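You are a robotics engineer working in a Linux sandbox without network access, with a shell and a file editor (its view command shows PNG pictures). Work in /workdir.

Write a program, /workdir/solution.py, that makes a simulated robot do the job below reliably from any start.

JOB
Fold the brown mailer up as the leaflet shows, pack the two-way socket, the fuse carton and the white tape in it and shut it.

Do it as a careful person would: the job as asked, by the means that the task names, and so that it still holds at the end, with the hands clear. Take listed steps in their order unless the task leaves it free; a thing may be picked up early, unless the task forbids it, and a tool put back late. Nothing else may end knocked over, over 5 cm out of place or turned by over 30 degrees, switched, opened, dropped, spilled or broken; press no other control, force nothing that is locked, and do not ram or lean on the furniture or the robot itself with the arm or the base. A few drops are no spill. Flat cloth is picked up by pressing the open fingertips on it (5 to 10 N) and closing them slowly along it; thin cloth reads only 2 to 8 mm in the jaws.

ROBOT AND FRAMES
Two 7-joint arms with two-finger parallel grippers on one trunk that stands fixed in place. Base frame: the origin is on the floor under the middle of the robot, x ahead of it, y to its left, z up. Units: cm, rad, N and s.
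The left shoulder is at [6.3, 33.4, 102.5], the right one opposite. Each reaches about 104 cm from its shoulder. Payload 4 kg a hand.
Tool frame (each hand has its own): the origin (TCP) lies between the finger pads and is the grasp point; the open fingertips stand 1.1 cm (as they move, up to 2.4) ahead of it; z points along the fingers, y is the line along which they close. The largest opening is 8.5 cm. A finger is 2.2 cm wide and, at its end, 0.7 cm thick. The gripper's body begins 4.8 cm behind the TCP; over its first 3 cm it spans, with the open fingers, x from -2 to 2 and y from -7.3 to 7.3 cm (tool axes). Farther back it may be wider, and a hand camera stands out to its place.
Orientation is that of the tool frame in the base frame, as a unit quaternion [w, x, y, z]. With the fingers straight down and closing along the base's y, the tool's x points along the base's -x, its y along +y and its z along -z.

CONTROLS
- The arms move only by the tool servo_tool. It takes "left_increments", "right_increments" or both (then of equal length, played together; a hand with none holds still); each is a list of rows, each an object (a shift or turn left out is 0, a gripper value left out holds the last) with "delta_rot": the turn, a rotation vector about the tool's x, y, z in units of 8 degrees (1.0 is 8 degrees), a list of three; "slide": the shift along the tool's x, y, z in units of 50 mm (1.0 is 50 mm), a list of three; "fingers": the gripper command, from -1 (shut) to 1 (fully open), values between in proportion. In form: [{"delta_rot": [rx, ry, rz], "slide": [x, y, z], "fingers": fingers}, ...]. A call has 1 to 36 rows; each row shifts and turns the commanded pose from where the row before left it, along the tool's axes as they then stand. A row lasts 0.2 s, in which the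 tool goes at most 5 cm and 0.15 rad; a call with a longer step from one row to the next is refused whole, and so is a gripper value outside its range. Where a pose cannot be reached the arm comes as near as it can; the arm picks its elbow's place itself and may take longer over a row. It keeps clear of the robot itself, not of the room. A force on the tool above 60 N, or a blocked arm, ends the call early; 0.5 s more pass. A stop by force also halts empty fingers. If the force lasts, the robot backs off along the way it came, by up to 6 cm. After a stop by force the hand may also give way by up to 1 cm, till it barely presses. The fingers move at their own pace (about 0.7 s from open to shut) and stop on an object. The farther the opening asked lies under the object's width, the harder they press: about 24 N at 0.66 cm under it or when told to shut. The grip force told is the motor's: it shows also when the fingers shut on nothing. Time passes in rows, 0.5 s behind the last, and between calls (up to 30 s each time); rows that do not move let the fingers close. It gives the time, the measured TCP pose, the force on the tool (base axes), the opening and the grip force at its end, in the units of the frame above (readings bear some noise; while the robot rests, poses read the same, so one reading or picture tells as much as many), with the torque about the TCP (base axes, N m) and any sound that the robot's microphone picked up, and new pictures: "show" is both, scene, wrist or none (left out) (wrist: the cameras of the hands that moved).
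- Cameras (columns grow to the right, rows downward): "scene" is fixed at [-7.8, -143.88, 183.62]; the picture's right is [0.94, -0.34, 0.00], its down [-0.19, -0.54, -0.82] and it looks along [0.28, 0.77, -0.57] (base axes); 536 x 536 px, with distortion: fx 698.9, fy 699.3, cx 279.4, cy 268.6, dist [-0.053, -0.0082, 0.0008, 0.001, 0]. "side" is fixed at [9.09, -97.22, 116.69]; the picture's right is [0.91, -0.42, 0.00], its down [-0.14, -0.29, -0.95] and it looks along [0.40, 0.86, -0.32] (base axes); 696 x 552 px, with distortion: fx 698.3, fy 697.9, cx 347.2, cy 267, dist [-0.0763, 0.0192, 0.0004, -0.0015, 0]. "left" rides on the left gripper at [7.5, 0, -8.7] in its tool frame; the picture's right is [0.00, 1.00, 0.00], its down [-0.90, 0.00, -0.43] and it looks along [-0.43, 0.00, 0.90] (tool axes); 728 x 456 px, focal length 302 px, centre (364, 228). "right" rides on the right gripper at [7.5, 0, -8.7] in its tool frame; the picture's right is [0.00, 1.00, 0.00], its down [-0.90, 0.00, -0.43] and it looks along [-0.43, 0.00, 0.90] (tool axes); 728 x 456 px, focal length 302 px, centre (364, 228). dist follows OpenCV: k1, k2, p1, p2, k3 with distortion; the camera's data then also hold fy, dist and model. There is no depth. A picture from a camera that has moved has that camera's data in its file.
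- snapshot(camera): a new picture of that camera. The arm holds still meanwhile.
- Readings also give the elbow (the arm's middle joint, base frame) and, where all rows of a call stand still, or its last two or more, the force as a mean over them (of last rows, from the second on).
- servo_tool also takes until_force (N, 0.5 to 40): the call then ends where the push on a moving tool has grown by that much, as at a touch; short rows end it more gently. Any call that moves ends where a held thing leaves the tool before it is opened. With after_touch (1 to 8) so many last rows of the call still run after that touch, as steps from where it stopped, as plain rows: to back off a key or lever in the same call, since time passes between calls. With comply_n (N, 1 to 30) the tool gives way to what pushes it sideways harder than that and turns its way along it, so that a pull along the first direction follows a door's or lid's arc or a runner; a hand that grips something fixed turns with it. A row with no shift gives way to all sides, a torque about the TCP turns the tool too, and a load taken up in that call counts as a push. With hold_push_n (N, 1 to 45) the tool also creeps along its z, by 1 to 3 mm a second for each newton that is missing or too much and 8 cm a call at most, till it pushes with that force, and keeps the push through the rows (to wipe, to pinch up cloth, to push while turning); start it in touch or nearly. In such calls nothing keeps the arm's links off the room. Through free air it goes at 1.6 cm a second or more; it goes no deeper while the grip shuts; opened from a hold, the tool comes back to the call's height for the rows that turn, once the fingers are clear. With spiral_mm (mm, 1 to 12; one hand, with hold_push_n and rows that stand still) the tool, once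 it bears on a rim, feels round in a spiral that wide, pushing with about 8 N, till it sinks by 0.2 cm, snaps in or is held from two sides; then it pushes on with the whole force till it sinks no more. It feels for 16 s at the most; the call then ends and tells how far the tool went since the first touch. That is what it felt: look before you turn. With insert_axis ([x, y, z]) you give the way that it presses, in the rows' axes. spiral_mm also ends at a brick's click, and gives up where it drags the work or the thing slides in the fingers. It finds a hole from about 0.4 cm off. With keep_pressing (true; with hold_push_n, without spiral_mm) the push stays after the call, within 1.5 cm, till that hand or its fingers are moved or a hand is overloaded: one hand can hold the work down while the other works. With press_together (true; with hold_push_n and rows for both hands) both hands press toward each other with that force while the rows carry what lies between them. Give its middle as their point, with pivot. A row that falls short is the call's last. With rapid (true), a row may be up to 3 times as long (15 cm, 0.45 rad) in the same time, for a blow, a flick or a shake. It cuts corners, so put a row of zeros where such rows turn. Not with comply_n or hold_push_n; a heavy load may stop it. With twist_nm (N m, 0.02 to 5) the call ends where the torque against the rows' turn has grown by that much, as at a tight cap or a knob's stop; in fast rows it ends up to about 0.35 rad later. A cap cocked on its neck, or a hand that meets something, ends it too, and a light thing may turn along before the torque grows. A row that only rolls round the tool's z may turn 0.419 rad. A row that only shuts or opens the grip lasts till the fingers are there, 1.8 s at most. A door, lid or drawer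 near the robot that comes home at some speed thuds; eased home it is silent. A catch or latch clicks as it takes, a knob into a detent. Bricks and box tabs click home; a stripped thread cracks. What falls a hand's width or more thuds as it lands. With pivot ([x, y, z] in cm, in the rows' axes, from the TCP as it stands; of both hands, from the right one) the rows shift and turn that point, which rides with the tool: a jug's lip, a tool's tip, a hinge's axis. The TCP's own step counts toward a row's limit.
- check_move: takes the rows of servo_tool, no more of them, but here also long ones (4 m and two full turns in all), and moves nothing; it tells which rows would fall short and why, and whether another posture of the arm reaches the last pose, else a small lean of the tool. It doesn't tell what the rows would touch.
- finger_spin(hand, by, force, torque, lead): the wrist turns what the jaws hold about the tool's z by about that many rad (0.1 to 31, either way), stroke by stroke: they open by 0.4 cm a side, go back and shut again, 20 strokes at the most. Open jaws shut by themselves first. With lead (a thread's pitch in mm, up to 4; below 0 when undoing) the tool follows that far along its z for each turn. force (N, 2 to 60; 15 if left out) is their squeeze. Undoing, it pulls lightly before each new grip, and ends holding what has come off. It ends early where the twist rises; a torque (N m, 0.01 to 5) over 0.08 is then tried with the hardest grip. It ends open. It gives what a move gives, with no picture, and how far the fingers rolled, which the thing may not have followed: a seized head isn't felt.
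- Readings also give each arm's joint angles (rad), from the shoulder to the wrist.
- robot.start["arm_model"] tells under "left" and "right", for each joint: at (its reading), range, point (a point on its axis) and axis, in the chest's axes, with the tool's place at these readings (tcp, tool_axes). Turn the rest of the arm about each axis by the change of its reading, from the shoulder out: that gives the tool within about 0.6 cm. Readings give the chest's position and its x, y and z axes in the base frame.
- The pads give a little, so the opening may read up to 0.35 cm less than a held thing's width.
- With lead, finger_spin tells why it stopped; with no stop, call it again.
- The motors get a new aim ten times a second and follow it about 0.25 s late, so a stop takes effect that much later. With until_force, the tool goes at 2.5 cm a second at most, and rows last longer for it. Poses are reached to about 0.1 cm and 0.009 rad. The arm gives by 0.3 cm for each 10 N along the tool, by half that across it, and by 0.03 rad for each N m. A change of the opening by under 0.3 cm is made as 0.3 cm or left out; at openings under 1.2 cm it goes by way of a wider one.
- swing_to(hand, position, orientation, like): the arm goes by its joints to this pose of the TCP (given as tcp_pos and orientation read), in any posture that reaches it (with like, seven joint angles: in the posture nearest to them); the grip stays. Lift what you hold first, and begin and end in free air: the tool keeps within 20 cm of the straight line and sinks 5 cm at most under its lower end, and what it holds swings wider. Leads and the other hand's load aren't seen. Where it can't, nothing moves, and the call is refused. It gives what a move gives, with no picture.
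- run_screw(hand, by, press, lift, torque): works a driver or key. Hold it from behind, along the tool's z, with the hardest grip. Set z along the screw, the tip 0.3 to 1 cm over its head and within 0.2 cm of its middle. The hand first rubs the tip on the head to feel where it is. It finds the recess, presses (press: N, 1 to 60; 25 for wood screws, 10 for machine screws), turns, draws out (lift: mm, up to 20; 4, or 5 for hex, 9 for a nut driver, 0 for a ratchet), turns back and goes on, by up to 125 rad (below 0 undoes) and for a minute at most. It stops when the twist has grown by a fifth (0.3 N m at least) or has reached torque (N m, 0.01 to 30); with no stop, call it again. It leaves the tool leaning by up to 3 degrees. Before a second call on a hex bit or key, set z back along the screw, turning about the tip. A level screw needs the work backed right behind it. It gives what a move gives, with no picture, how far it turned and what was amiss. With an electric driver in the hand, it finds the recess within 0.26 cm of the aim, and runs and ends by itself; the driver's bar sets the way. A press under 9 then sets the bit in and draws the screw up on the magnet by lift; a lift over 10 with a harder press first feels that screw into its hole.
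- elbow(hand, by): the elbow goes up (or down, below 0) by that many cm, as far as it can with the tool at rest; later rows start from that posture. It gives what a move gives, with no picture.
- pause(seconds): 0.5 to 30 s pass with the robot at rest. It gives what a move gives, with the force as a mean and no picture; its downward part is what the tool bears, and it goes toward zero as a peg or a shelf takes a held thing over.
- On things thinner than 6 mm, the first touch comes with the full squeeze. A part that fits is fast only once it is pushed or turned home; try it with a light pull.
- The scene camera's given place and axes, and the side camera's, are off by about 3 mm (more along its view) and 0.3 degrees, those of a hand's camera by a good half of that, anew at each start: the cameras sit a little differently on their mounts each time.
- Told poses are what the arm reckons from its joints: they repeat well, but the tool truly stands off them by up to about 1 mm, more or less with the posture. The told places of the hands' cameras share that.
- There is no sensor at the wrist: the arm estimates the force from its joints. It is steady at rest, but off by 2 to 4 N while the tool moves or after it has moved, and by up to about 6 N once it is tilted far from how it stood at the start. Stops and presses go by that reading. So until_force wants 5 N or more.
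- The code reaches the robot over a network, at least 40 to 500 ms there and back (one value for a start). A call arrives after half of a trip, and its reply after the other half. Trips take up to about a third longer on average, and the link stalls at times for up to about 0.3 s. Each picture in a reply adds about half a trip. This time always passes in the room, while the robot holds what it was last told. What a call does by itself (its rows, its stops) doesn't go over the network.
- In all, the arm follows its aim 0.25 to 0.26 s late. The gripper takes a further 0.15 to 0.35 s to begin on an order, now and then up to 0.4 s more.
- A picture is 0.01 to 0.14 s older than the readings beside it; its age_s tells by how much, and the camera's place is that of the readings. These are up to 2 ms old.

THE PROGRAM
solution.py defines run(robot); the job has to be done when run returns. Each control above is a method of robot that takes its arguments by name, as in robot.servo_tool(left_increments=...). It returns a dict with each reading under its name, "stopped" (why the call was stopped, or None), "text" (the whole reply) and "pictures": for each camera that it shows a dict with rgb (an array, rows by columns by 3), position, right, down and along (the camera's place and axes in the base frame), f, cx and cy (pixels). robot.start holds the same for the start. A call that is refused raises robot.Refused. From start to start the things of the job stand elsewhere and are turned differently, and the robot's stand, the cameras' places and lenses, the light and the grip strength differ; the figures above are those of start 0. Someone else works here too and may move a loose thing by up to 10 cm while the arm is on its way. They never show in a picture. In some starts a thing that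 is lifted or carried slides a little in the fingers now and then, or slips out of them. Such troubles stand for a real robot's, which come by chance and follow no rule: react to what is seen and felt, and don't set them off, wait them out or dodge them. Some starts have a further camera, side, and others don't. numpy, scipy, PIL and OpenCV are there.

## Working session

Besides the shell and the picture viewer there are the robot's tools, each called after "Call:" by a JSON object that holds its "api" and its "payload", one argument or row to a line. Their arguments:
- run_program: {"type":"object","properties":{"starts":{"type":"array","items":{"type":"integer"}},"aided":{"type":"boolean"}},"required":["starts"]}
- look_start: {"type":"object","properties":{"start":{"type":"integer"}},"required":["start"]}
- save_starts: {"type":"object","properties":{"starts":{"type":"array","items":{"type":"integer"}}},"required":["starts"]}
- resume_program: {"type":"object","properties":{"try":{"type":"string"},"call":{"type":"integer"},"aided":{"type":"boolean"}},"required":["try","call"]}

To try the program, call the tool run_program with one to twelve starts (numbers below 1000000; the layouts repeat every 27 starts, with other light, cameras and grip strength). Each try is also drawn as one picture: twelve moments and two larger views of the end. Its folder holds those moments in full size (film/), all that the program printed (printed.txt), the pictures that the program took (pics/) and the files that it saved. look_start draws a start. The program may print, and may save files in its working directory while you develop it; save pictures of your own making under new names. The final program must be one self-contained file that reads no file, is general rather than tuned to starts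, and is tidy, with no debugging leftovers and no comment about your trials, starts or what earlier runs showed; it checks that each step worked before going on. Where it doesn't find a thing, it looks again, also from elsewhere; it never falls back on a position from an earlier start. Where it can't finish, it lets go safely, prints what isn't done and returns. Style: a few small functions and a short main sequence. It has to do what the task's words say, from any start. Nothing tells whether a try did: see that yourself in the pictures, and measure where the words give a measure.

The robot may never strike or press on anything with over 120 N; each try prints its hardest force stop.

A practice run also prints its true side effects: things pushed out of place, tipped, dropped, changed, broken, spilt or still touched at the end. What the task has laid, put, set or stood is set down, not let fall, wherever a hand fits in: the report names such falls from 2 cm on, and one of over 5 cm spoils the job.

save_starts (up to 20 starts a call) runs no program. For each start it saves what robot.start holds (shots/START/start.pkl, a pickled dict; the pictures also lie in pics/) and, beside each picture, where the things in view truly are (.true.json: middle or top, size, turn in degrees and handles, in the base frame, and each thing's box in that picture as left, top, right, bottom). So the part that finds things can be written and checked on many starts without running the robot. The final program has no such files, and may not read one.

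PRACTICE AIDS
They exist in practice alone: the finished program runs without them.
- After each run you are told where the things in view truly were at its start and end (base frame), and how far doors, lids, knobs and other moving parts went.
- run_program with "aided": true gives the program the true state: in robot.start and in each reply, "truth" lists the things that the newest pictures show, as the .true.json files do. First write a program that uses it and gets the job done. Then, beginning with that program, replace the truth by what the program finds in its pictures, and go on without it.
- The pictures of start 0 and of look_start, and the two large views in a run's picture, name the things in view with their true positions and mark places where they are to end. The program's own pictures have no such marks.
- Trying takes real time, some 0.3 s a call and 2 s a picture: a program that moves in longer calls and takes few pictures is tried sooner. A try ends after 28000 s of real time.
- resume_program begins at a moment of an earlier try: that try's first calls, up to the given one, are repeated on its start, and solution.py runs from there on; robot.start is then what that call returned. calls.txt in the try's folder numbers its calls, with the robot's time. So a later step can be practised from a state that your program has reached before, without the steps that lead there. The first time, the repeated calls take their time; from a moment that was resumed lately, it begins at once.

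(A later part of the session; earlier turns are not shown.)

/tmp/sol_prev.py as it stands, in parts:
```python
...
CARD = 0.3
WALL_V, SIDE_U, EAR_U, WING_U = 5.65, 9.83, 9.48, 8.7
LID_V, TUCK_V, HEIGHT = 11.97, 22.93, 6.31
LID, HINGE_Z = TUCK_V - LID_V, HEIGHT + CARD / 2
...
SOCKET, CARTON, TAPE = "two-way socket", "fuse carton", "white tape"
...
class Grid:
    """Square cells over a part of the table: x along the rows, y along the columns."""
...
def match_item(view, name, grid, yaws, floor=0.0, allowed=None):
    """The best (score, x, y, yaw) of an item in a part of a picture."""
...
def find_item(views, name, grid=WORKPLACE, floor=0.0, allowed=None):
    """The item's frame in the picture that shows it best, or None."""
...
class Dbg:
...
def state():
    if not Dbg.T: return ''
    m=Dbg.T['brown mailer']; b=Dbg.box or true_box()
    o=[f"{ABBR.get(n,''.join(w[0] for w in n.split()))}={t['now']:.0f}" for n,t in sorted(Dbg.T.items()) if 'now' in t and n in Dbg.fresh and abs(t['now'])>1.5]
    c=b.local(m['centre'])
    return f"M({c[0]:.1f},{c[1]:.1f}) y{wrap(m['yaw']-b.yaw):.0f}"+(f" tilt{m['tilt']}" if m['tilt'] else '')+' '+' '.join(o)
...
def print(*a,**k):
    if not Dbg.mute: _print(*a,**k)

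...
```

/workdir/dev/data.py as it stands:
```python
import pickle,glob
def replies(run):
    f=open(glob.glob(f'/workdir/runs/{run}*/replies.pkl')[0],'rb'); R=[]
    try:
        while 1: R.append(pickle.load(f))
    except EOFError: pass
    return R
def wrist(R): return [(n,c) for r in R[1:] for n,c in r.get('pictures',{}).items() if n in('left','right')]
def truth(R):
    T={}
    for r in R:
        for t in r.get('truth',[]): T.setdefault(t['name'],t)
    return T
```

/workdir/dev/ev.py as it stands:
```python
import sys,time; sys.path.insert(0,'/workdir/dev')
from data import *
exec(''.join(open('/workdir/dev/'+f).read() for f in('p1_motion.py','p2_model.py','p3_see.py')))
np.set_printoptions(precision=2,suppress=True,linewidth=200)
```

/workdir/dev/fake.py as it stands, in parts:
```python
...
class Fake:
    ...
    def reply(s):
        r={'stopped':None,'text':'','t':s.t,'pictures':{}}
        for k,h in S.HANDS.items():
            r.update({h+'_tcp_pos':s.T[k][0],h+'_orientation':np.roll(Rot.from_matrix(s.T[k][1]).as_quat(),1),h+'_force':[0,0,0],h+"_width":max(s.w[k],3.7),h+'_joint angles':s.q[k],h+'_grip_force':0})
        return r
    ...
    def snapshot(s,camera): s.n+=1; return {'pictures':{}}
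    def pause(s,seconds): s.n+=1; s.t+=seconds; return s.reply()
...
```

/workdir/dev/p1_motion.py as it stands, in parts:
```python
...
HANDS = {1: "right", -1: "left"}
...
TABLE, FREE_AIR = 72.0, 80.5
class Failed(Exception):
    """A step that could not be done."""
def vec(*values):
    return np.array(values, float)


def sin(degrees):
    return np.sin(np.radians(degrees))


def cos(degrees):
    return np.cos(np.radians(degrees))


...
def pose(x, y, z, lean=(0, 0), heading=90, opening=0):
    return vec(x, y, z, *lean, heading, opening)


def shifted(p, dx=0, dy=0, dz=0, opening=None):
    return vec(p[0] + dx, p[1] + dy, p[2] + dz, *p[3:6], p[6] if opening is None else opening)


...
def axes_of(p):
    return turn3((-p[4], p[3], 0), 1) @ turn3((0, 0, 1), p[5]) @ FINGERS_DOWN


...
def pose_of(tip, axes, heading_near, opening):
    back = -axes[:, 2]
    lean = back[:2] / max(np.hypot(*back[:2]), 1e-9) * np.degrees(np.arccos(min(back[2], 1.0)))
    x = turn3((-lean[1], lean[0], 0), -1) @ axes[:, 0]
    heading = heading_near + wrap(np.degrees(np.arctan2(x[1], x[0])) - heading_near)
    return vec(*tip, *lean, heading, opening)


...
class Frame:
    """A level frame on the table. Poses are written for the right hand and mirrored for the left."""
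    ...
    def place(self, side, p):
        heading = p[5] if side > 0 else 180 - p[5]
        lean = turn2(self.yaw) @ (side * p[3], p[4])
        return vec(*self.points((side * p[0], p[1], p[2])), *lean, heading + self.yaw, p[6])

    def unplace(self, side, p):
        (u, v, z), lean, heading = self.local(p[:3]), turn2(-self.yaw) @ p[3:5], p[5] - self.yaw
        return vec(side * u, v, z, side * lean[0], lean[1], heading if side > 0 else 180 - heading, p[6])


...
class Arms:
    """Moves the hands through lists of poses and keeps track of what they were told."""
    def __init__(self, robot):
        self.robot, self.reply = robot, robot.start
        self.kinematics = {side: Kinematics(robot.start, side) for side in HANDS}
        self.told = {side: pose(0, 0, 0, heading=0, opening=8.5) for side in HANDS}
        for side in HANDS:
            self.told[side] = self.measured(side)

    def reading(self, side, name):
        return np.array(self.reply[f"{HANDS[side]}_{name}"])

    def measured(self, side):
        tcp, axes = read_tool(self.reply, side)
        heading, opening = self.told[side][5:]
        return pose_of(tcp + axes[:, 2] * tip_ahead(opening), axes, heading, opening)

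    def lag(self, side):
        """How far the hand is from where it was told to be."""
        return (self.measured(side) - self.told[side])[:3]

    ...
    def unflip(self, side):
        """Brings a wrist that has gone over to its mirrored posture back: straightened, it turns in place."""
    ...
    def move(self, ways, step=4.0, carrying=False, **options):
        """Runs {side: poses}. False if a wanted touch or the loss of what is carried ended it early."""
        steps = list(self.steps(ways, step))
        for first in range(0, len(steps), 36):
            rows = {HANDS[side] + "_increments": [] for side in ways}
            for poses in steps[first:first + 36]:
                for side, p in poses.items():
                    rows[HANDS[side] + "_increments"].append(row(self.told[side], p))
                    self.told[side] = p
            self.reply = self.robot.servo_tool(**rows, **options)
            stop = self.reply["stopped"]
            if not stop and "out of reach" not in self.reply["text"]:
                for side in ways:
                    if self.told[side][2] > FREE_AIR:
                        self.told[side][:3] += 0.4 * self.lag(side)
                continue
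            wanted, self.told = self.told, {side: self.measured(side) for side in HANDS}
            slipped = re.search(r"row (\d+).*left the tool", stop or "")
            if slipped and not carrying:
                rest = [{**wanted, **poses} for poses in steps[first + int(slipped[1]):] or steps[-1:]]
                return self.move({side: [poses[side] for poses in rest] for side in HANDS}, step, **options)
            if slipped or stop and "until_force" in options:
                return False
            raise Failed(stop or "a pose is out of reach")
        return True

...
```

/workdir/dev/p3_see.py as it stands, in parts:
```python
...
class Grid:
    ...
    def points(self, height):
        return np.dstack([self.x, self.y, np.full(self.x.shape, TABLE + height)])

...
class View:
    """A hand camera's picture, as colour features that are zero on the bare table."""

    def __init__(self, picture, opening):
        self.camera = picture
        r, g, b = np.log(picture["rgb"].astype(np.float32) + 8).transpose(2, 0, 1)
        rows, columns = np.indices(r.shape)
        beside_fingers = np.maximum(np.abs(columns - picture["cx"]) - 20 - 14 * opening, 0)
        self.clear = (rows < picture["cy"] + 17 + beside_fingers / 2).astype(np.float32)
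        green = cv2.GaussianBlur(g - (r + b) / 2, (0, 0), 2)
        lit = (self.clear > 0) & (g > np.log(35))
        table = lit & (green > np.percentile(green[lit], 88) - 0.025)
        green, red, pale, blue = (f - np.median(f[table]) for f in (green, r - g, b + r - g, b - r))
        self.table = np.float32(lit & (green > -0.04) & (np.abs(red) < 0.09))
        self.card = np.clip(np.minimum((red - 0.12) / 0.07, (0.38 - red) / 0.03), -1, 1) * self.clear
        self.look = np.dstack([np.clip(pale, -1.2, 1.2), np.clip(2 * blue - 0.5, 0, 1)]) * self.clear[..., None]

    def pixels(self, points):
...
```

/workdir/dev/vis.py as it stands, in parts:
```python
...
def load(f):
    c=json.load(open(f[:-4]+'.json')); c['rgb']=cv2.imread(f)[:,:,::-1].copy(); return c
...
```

```bash
cd /workdir; cp -r dev /tmp/dev_ctx7; python3 - <<'E'
import re
# ---- p1
s=open('dev/p1_motion.py').read()
s=s.replace("self.robot, self.reply = robot, robot.start\n","self.robot, self.reply, self.clicks = robot, robot.start, 0\n")
s=s.replace('''            stop = self.reply["stopped"]
''','''            self.clicks += str(self.reply.get("heard")).count("click")
            stop = self.reply["stopped"]
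''')
open('dev/p1_motion.py','w').write(s)
# ---- p3
s=open('dev/p3_see.py').read()
s=s.replace('''    def __init__(self, picture, opening):
        self.camera = picture''','''    def __init__(self, picture, opening):
        self.camera = picture''')
s=s.replace("        self.look = np.dstack([np.clip(pale, -1.2, 1.2), np.clip(2 * blue - 0.5, 0, 1)]) * self.clear[..., None]\n",
"""        self.whole = np.dstack([np.clip(pale, -1.2, 1.2), np.clip(2 * blue - 0.5, 0, 1)])
        self.look = self.whole * self.clear[..., None]
""")
open('dev/p3_see.py','w').write(s)
E
cat > dev/p4_fold.py <<'E'


# ---------------------------------------------------------------- folding

def jaw(u, v, z, lean, heading, opening):
    """The pose that puts the inner tip edge of one finger (the one at heading - 90) on a point."""
    p = pose(u, v, z, lean, heading, opening)
    p[:3] -= opening / 2 * axes_of(p)[:, 1]
    return p


def aimed(back, closing, heading_near):
    """Lean and heading of a hand whose body lies toward `back` and which closes about along `closing`."""
    z = -vec(*back) / np.linalg.norm(back)
    y = vec(*closing) - z * (z @ closing)
    y /= np.linalg.norm(y)
    p = pose_of(np.zeros(3), np.c_[np.cross(y, z), y, z], heading_near, 0)
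    return p[3:5], p[5]


def arc(first, last, step=8):
    return np.linspace(first, last, int(np.ceil(abs(last - first) / step)) + 1)


class Job:
    """The hands, the items, the mailer's frame and the angles at which its creases were last seen."""

    def __init__(self, robot):
        self.robot, self.arms = robot, Arms(robot)
        self.box, self.room, self.top, self.items, self.angles, self.held = None, None, None, {}, {}, {}

    def angle(self, name):
        return self.angles.get(name, 0)

    def walled(self):
        return self.angle(("outer", -1)) > 70

    def shift_box(self, by):
        self.box = Frame(*(self.box.origin + by), self.box.yaw)

    def go(self, side, *poses, **options):
        return self.arms.go(side, *[self.box.place(side, p) for p in poses], **options)

    def both(self, ways, **options):
        return self.arms.move({side: [self.box.place(side, p) for p in way] for side, way in ways.items()}, **options)

    def view(self, side):
        return View(self.robot.snapshot(camera=HANDS[side])["pictures"][HANDS[side]], self.arms.told[side][6])

    def look(self):
        """Pictures of the mailer from both sides."""
        eye = pose(17, 5, 30, (35, 0), 0) if self.walled() else pose(21, 0, 28, (18, 0), 0)
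        for side in HANDS:
            self.park(side, None)
        self.both({side: [pose(27, -3, 20, heading=0), eye] for side in HANDS})
        views = [self.view(side) for side in HANDS]
        self.both({side: [pose(27, -3, 20, heading=0)] for side in HANDS})
        return views

    def wait(self, seconds):
        self.arms.reply = self.robot.pause(seconds=seconds)

    def hold(self, side, p, depth=1.6, via=()):
        """Presses the card onto the table, without a sideways push."""
        touch = shifted(p, dz=CARD + 1.1 * sin(np.hypot(*p[3:5])))
        self.go(side, *via, shifted(touch, dz=8), shifted(touch, dz=0.8))
        self.held[side] = touch
        self.go(side, shifted(touch, dz=-depth), step=0.6)
        push = self.arms.reading(side, "force")
        self.arms.go(side, shifted(self.arms.told[side], *0.06 * push[:2]))

    def let_go(self, side, height=8):
        touch = self.held.pop(side)
        touch[6] = min(1.2 * touch[6], 8.5)
        self.go(side, touch, shifted(touch, dz=1.5), shifted(touch, dz=height))

    def park(self, side, heading, opening=0):
        """Takes a hand out beside the box, where it has room to turn."""
        now = self.box.unplace(side, self.arms.told[side])
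        self.go(side, pose(27, now[1], max(now[2], 10), now[3:5] * (0.5, 0), min(now[5], 245), now[6]),
                pose(27, -3, 12, (0, 0), np.clip(now[5], 150, 240), opening))
        self.arms.unflip(side)
        if heading is not None:
            self.go(side, pose(27, -3, 12, (0, 0), heading, opening))


def prise_up(job, side, crease, out, width, overlap, angle):
    """Lifts a flat panel's edge by the friction of a pad pushed against it, and feels where the blank lies."""
    way = vec(cos(out), sin(out))

    def pad(reach, z):
        return jaw(*(vec(*crease) + way * reach), z - 0.05, way * (3.5 + 2 * min(z, 5.5)), out + 90, 8.5)
    outward = job.box.points((side * way[0], way[1], 0)) - job.box.origin
    job.go(side, shifted(pad(width + 1.2, 0), dz=8), shifted(pad(width + 1.2, 0), dz=0.8))
    job.go(side, *[shifted(pad(reach, 0), dz=-0.2) for reach in (width + 1.2, width - overlap)], step=0.4)
    farther, holder = job.arms.lag(side) @ outward - overlap, job.arms.measured(-side)
    job.shift_box(max(farther, 0) * outward)
    job.go(side, *[pad(width * cos(a) - overlap, width * sin(a)) for a in arc(0, angle, 5)], step=0.3)
    job.wait(3)
    job.go(side, pad(width * cos(angle) + 0.3, width * sin(angle)), pad(width + 1.2, width * sin(angle)), step=0.6)
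    print('prise', f'{farther:.2f} {(job.arms.measured(-side) - holder)[:3] @ outward:.2f}')  #dev
    if Dbg.dry: return  #dev
    job.shift_box((min(farther, 0) + (job.arms.measured(-side) - holder)[:3] @ outward) * outward)
    if farther < 0.2 - overlap:
        raise Failed("the finger missed a panel's edge")


def fold_front(job):
    """Bends the front wall far over, so that it springs back to upright."""
    def pad(a, r=5.2):
        return jaw(7.5, -WALL_V - r * cos(a) - 0.15 * sin(a), 0.15 + r * sin(a) - 0.15 * cos(a), (0, -22), 0, 3)
    job.park(-1, 90, 8.5)
    job.park(1, 0, 8.5)
    job.hold(-1, pose(1.6, 3, 0, (0, 22), 90, 8.5), depth=1.3)
    if job.angle("front") < 25:
        prise_up(job, 1, (2.6, -WALL_V), -90, 6.3, 1.15, 33)
    else:
        job.go(1, shifted(pad(12, 7.6), dz=8))
    Dbg.angles["front"] = 12  #dev
    job.go(1, pad(12, 7.6), pad(3, 7.4))
    job.go(1, pad(3, 6), pad(12, 5.6), pad(26, 5.5), pad(42, 5.3), *map(pad, arc(50, 130)), step=0.7)
    job.go(1, *map(pad, arc(130, 158)), step=0.2)
    Dbg.angles["front"] = 147  #dev
    job.wait(10)
    job.go(1, *map(pad, arc(158, 80)), step=1)
    Dbg.angles["front"] = 89  #dev
    job.go(1, shifted(pad(80), dz=4), pose(20, -2, 12, heading=45, opening=8.5))
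    job.let_go(-1)


def raise_back(job):
    """Gets a finger under the lid, by way of its wing, and swings lid and back wall up."""
    def under(u, z, lean=58):
        return jaw(u, 18.6, z, (lean, 0), 90, 8.5)

    def carrying(a, u=8.6):
        rise, way = (np.interp(a, (12, 50, 90, 130), y) for y in ((14, 20, 30, 32), (90, 65, 85, 105)))
        lean, heading = aimed((cos(rise), sin(rise) * cos(way), sin(rise) * sin(way)), (0, sin(a), -cos(a)), 90 + a)
        return jaw(u, WALL_V + 12.6 * cos(a), 12.6 * sin(a), lean, heading, 8.5)
    job.hold(1, pose(6, 18.7, 0, (4, 0), 270), depth=1.4)
    prise_up(job, -1, (WING_U, 18.7), 0, 5.5, 0.65, 34)
    Dbg.angles["wing", -1] = 13  #dev
    job.let_go(1, 10)
    job.hold(1, pose(2, 0.5, 0, (0, -16), 270, 8.5), depth=1.1)
    job.go(-1, under(16, 4), under(15.2, 1))
    job.go(-1, under(15.2, 0.65), under(13.2, 0.65), under(12, 1.5, 63), carrying(11.5, 10.5), carrying(12), step=0.5)
    job.go(-1, *map(carrying, arc(12, 99)), step=1.2)
    Dbg.angles.update(back=97, lid=6)  #dev
    job.wait(8)
    job.go(-1, *map(carrying, arc(99, 46)), step=1.5)
    Dbg.angles.update(back=55, lid=0)  #dev
    job.go(-1, carrying(46, 18))
    job.let_go(1, 10)


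def fold_back(job):
    """Bends the back wall far over, so that it springs back to upright."""
    def behind(a, u=7):
        r = np.interp(a, (60, 100), (9.5, 5.7))
        back = [np.interp(a, (50, 90, 140), y) for y in ((0.84, 0.8, 0.45), (0.44, 0.2, 0), (0.32, 0.56, 0.9))]
        normal = vec(0, sin(a), -cos(a))
        lean, heading = aimed(back, np.cross(vec(0, sin(min(a, 100)), -cos(min(a, 100))), back), 90)
        axes = axes_of(pose(0, 0, 0, lean, heading))
        gap = 0.15 + 1.1 * abs(axes[:, 0] @ normal) + 0.62 * abs(axes[:, 1] @ normal)
        return pose(*(vec(u, WALL_V + r * cos(a), 0.15 + r * sin(a)) + gap * normal), lean, heading)
    job.park(-1, 90, 8.5)
    job.park(1, 240)
    if job.angle("back") < 48:
        raise_back(job)
    job.hold(1, pose(18.5, 0, 0, (12, 0), 0, 8.5), depth=1.3, via=[pose(18, -4, 12, (12, 0), 180, 8.5)])
    job.go(-1, behind(45, 20), behind(45, 16))
    job.go(-1, behind(45), *map(behind, arc(52, 130)), step=0.8)
    job.go(-1, *map(behind, arc(130, 160)), step=0.2)
    Dbg.angles.update(back=149, lid=0)  #dev
    job.wait(10)
    job.go(-1, *map(behind, arc(160, 78)), step=1)
    Dbg.angles.update(back=88, lid=0)  #dev
    job.go(-1, behind(78, 22))
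    job.let_go(1, 10)


def on_lid(lid, u, along, inward):
    """A point given along the lid and inward from it."""
    return vec(u, WALL_V - along * sin(lid) - inward * cos(lid), HINGE_Z + along * cos(lid) - inward * sin(lid))


def lid_pose(lid, tip, back, closing, heading_near, opening):
    hinge = on_lid(lid, 0, 0, 0)
    lean, heading = aimed(on_lid(lid, *back) - hinge, on_lid(lid, *closing) - hinge, heading_near)
    return pose(*on_lid(lid, *tip), lean, heading, opening)


def nudge_front(job):
    """Pushes the front wall back in, which folding its ears has spread."""
    def against(gap):
        return pose(7.8, -WALL_V - 1.2 - gap, 4.6, (63, 0), 90)
    job.go(-1, shifted(against(2), dx=10), against(2))
    job.go(-1, against(-0.3), against(2), step=0.4)
    job.go(-1, shifted(against(2), dx=14))


def lean_lid(job):
    """Straightens the wing that was lifted and leans the lid back, out of the way of the side walls."""
    def wing(k, opening=0, out=0):
        a = -22 * k
        way = vec(cos(a), 0, sin(a))
        back = way * sin(50) + vec(0, cos(50), 0)
        return lid_pose(-36 * k, vec(WING_U, 7, 0) + 3 * way + out * back, back, (sin(a), 0, -cos(a)), 180 - a, opening)
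    job.go(-1, shifted(wing(0, 5, 7), dx=6), wing(0, 5, 7))
    job.go(-1, wing(0, 5), wing(0), wing(0), step=2)
    job.go(-1, *map(wing, np.linspace(0, 1, 6)), step=0.4)
    job.wait(6)
    job.go(-1, *map(wing, np.linspace(1, 0.5, 4)), shifted(wing(0.5), dy=-0.6), step=0.5)
    Dbg.angles.update({("wing", -1): -6, "lid": -15})  #dev
    job.go(-1, wing(0.4, 3), wing(0.4, 3, 7), shifted(wing(0.4, 3, 7), dx=6), step=2)


def fold_ears(job, side):
    """Sweeps both ears of one side round with the side of the shut fingers."""
    def beside(end, a):
        gap = 0.15 + 1.1 * abs(cos(a)) + 0.31 * abs(sin(a))
        way = np.interp(a, (40, 110), (0, -18)) if end > 0 else 0
        return pose(EAR_U + 3.8 * cos(a) + gap * sin(a), end * (WALL_V - 3.8 * sin(a) + gap * cos(a)), 2.8,
                    (63 * cos(way), 63 * sin(way)), 90 + way)
    job.park(-side, 240, 4)
    job.park(side, 90)
    job.hold(-side, pose(2, -0.7, 0, (0, 0), 270, 4), depth=1.0, via=[pose(2, -2, 12, (0, 0), 270, 4)])
    for end, name in ((1, "back ear"), (-1, "front ear")):
        if job.angle((name, side)) > 90 - SLACK:
            continue
        start = shifted(beside(end, 0), dy=4.2 * end, dz=0.8)
        job.go(side, shifted(start, dx=9, dz=5), shifted(start, dx=2, dz=2))
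        job.go(side, start, *[beside(end, a) for a in arc(0, 155)], step=0.8)
        Dbg.angles[name, side] = 150  #dev
        job.wait(10)
        job.go(side, *[beside(end, a) for a in arc(155, 75)], step=1)
        Dbg.angles[name, side] = 89  #dev
        job.go(side, shifted(beside(end, 75), dx=8, dz=3))
    if side < 0:
        nudge_front(job)
        lean_lid(job)
    job.let_go(-side, 12)


def on_side(opening, z=3.1):
    """The pose that pinches a side wall from above."""
    return pose(9.5 - max(opening - 1, 0) / 2, -0.2, z, (0, -28), 270, opening)


ABOVE_SIDE = pose(9.5, -2, 10, (0, -10), 270, 3)


def roll_side(job, side):
    """Raises the outer wall, rolls the inner wall over it and pinches the two."""
    def finger(u, z, lean, heading=180, opening=0):
        return jaw(u, -0.8, z, (lean, 0), min(heading, 270 - 0.4 * lean), opening)

    def raising(a):
        return finger(SIDE_U + 10.9 * cos(a), 10.9 * sin(a), np.interp(a, (8, 80), (50, 30)),
                      np.interp(a, (20, 75), (180, 270)), np.interp(a, (70, 100), (0, 5.4)))

    def rolling(a):
        lean = np.interp(a, (65, 110, 150), (26, 16, 0))
        gap = 0.15 + 0.65 * max(cos(a + lean), 0)
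        u, z = 9.7 - 4.5 * sin(a) + gap * cos(a), 7.1 + 4.5 * cos(a) + gap * sin(a)
        return finger(u, z, lean, 270, (np.interp(a, (65, 90), (11.2, 10.0)) - u) / cos(lean))
    job.park(side, 180)
    job.go(side, finger(25, 4, 50), finger(24, 1, 50))
    job.go(side, finger(20.9, 1, 50), *map(raising, arc(8, 100)), step=1)
    Dbg.angles.update({("outer", side): 80, ("top", side): 10, ("inner", side): 48})  #dev
    job.go(side, *map(rolling, arc(65, 150)), step=0.5)
    Dbg.angles.update({("outer", side): 90, ("top", side): 55, ("inner", side): 125})  #dev
    job.go(side, on_side(2.4), on_side(0.7), on_side(0.7), step=0.5)
    if job.arms.reading(side, "width") < 0.8 and not Dbg.dry:
        raise Failed("the fingers missed the side wall")


def fold_side(job, side):
    """One hand rolls a side wall up, the other presses its tabs home."""
    def pressing(u, z):
        return pose(-u, 2.8, z, (57, -13), 257)
    job.park(side, 90, 8.5)
    job.park(-side, 240)
    job.hold(-side, pose(3.1, -0.8, 0, (0, 0), 270), depth=1.2, via=[pose(3.1, -2, 12, (0, 0), 270)])
    if job.angle(("outer", side)) < 20:
        prise_up(job, side, (16.5, -0.8), 0, 6.45, 0.9, 56)
    Dbg.angles.update({("top", side): 2, ("inner", side): 26})  #dev
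    roll_side(job, side)
    job.let_go(-side, 10)
    job.go(-side, pressing(2, 11))
    job.arms.clicks = 0
    for u in (9.7, 9.3, 10.0):
        job.go(-side, pressing(u, 8.2))
        job.both({side: [on_side(0.7, 2.5)], -side: [pressing(u, 5.7)]}, step=0.12)
        job.wait(2)
        Dbg.angles.update({("top", side): 90, ("inner", side): 90})  #dev
        job.go(-side, pressing(u, 8.2))
        if job.arms.clicks:
            break
    job.go(-side, pressing(2, 11), pose(3, -2, 12, (20, 0), 255))
    job.park(-side, None)
    job.go(side, on_side(0.7), shifted(on_side(1), opening=3), shifted(on_side(1), opening=3), ABOVE_SIDE)
    if not job.arms.clicks and not Dbg.dry:
        raise Failed("the tabs did not click")
    job.hold(side, pose(9.45, -0.5, HEIGHT, (0, 0), 270), depth=1.3)
    job.wait(3)
    print('pressed', state())  #dev
    job.let_go(side, 5)


BOX_X = 53


def place_box(job):
    """Slides the box, by its left wall, to where both hands get round it."""
    job.park(-1, 240, 3)
    job.go(-1, shifted(ABOVE_SIDE, dz=2), ABOVE_SIDE, shifted(on_side(1), opening=3))
    job.go(-1, on_side(0.7), on_side(0.7), step=0.2)
    job.box = Frame(BOX_X, np.clip(job.box.origin[1], -1, 1), TABLE, -90)
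    job.go(-1, on_side(0.7), step=0.6)
    job.go(-1, shifted(on_side(1), opening=3), shifted(on_side(1), opening=3), ABOVE_SIDE)


# ---------------------------------------------------------------- the lid

def on_front(opening, out=0):
    return pose(-4 + out * sin(45), -WALL_V, 4.3 + out * cos(45), (45, 0), 180, opening)


def way_to_front(opening):
    return [pose(22, -9, 13, (20, 0), 180, opening), shifted(on_front(opening, 6), 4, -4, 2),
            on_front(opening, 6), on_front(opening)]


def pinch_front(job, side):
    """Holds the box by the far half of its front wall, which also squares it up."""
    job.park(side, 180, 3.5)
    job.go(side, *way_to_front(3.5))
    job.go(side, on_front(0), on_front(0), step=0.3)


def leave_front(job, side):
    job.go(side, on_front(2.5), *way_to_front(2.5)[::-1], step=2)


def fold_tuck(job):
    """Pinches the tuck flap from the side and turns it."""
    def grip(a, lid, opening=0, out=0):
        tip = (6.0 + out, LID + 3.5 * cos(a), 3.5 * sin(a))
        return lid_pose(lid, tip, (1, 0.15 * cos(a), 0.15 * sin(a)), (0, -sin(a), cos(a)), a + lid, opening)
    start = job.angle("tuck"), job.angle("lid")
    job.park(1, 0, 5.5)
    pinch_front(job, -1)
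    job.go(1, shifted(grip(*start, 5.5, 12), dy=-8), grip(*start, 5.5, 9))
    job.go(1, grip(*start, 5.5), grip(*start), grip(*start), step=2)
    Dbg.angles.update(lid=2, tuck=60)  #dev
    job.go(1, *[grip(a, a / 5 - 12) for a in arc(start[0], 108)], step=0.5)
    job.wait(4)
    job.go(1, *[grip(a, a / 5 - 12) for a in arc(108, 63)], step=0.6)
    Dbg.angles.update(lid=0, tuck=63)  #dev
    job.go(1, grip(63, 0, 2.5), grip(63, 0, 2.5), grip(63, 0, 2.5, 10), step=2)
    leave_front(job, -1)


def fold_wing(job, side):
    """One finger sweeps the wing round, the other backs the lid."""
    def sweep(a, r=4.2):
        gap = 0.15 + max(0.65 * cos(a), 1.3 * cos(a) - 0.65 * sin(a), 0)
        front = WALL_V - r * sin(a) + gap * cos(a)
        rear = max(front, WALL_V + np.interp(a, (85, 115), (1.3, 0.15)))
        return pose(WING_U + r * cos(a) + gap * sin(a), (front + rear) / 2, HINGE_Z + 4.6, (78, 0), 180, rear - front)
    start = shifted(sweep(0), dy=1.8)
    job.park(side, 180)
    pinch_front(job, -side)
    job.go(side, shifted(start, dx=10, dy=-4), shifted(start, dx=5))
    job.go(side, start, *map(sweep, arc(0, 157)), step=0.5)
    Dbg.angles["wing", side] = 155  #dev
    job.wait(10)
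    job.go(side, *map(sweep, arc(157, 75)), step=0.6)
    Dbg.angles["wing", side] = 93  #dev
    job.go(side, shifted(sweep(75), dx=10))
    leave_front(job, -side)


def shut_lid(job):
    """One finger swings the lid down, the other steers the tuck in behind the front wall."""
    def pushing(lid, opening=8.5, gap=0):
        return shifted(pose(*on_lid(lid, 1, LID - 3.6, -0.15 - gap), heading=0, opening=opening), dy=-opening / 2)

    def astride(lid, tuck, r=3.9):
        rear = on_lid(lid, 1, LID - r, -0.15)
        front = on_lid(lid, 1, LID + r * cos(tuck) + 0.15 * sin(tuck), r * sin(tuck) - 0.15 * cos(tuck))
        return pose(*(rear + front) / 2, (0, 90 - lid - tuck / 2), 0, np.linalg.norm(rear - front))
    job.park(1, 15)
    job.hold(1, pose(10.4, -0.5, 5.9, (22, 0), 15), depth=1.3)
    job.park(-1, 0, 8.5)
    job.go(-1, shifted(pushing(0, gap=1.5), dx=18, dz=8), shifted(pushing(0, gap=1.5), dz=8))
    job.go(-1, pushing(0, gap=1.5), pushing(0, gap=0.5), step=2)
    job.go(-1, *map(pushing, arc(8, 50)), step=0.5)
    Dbg.angles.update(lid=50)  #dev
    job.go(-1, astride(50, 63), step=0.6)
    job.go(-1, *[astride(50, t) for t in arc(63, 121)], step=0.3)
    Dbg.angles.update(lid=67, tuck=113)  #dev
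    job.go(-1, *[astride(a, 121) for a in arc(50, 66)], step=0.3)
    job.go(-1, pushing(66, 7.5), step=0.4)
    Dbg.angles.update(lid=90, tuck=90)  #dev
    job.go(-1, *[pushing(a, 7.5) for a in arc(66, 91)], step=0.3, until_force=20)
    job.wait(10)
    job.arms.go(-1, shifted(job.arms.told[-1], dz=6), step=0.3)
    job.park(-1, 60)
    job.let_go(1)
    job.park(1, 60)
E
python3 - <<'E'
exec(open('/workdir/dev/ev.py').read())
exec(open('/workdir/dev/p4_fold.py').read().split('class Job')[0])
def on_lid(lid, u, along, inward): return vec(u, WALL_V - along * sin(lid) - inward * cos(lid), HINGE_Z + along * cos(lid) - inward * sin(lid))
print(jaw(*on_lid(20, 1, LID - 3.6, -0.15), (0, 0), 0, -8.5) * vec(1, 1, 1, 1, 1, 1, -1), shifted(pose(*on_lid(20, 1, LID - 3.6, -0.15), heading=0, opening=8.5), dy=-8.5 / 2))
E
```

```text
[ 1.   -0.98 13.43  0.    0.    0.    8.5 ] [ 1.   -0.98 13.43  0.    0.    0.    8.5 ]
```

```bash
cd /workdir; python3 - <<'E'
s=open('dev/p3_see.py').read()
s=s.replace("""        self.whole = np.dstack([np.clip(pale, -1.2, 1.2), np.clip(2 * blue - 0.5, 0, 1)])
        self.look = self.whole * self.clear[..., None]
""","        self.look = np.dstack([np.clip(pale, -1.2, 1.2), np.clip(2 * blue - 0.5, 0, 1)]) * self.clear[..., None]\n")
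s=s.replace('''    def __init__(self, picture, opening):
        self.camera = picture''','''    def __init__(self, picture, opening, holding=False):
        self.camera = picture''')
s=s.replace('''        self.clear = (rows < picture["cy"] + 17 + beside_fingers / 2).astype(np.float32)
''','''        self.clear = np.float32(holding | (rows < picture["cy"] + 17 + beside_fingers / 2))
''')
open('dev/p3_see.py','w').write(s)
s=open('dev/p4_fold.py').read()
s=s.replace('''    def view(self, side):
        return View(self.robot.snapshot(camera=HANDS[side])["pictures"][HANDS[side]], self.arms.told[side][6])
''','''    def view(self, side, holding=False):
        picture = self.robot.snapshot(camera=HANDS[side])["pictures"][HANDS[side]]
        return View(picture, self.arms.told[side][6], holding)
''')
open('dev/p4_fold.py','w').write(s)
E
cat runs/052_start0/pics/350_right.json; ls runs/053_start0/pics | tail -5; python3 - <<'E'
exec(open('/workdir/dev/ev.py').read())
import json
def pic(p):
    c=json.load(open(p+'.json')); c={k:np.array(v) if isinstance(v,list) else v for k,v in c.items()}; c['rgb']=cv2.imread(p+'.png')[...,::-1]; return c
c=pic('/workdir/runs/052_start0/pics/354_right'); print({k:v for k,v in c.items() if k!='rgb'})
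E
```

```text
{"position": [45.5, -0.08, 97.13], "right": [0.0017, 1.0, -0.0033], "down": [0.9021, -0.0001, 0.4316], "along": [0.4316, -0.0038, -0.902], "f": 302.5, "cx": 364.0, "cy": 228.0, "age_s": 0.04}352_right.png
357_right.json
357_right.png
361_right.json
361_right.png
{'position': array([45.5 , -0.14, 97.12]), 'right': array([0., 1., 0.]), 'down': array([ 0.9 , -0.  ,  0.43]), 'along': array([ 0.43,  0.  , -0.9 ]), 'f': 302.5, 'cx': 364.0, 'cy': 228.0, 'age_s': 0.03}
```

```bash
cd /workdir; cat >> dev/ev.py <<'E'
import json
def pic(p):
    c=json.load(open(p+'.json')); c={k:np.array(v) if isinstance(v,list) else v for k,v in c.items()}; c['rgb']=cv2.imread(p+'.png')[...,::-1]; return c
E
python3 - <<'E'
exec(open('/workdir/dev/ev.py').read())
for p,z in (('052_start0/pics/354_right',86),('053_start0/pics/357_right',75)):
    v=View(pic('/workdir/runs/'+p),0,True); c=v.camera['position']
    g=Grid((c[0]+0.5,c[1]-7),(c[0]+14.5,c[1]+7),0.25)
    f=find_item([v],CARTON,g,z-72-0.65); print(c,f and (f.origin,f.yaw), match_item(v,CARTON,g,np.arange(0,360,6),z-72-0.65))
E
```

```text
[45.5  -0.14 97.12] (array([52.5 , -0.14, 85.35]), np.int64(0)) (np.float32(0.6362246), np.float64(52.5), np.float64(-0.13999999999999968), np.int64(0))
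[44.55  2.59 86.14] (array([51.7 ,  2.59, 74.35]), np.int64(0)) (np.float32(0.7196596), np.float64(51.8), np.float64(2.59), np.int64(0))
```

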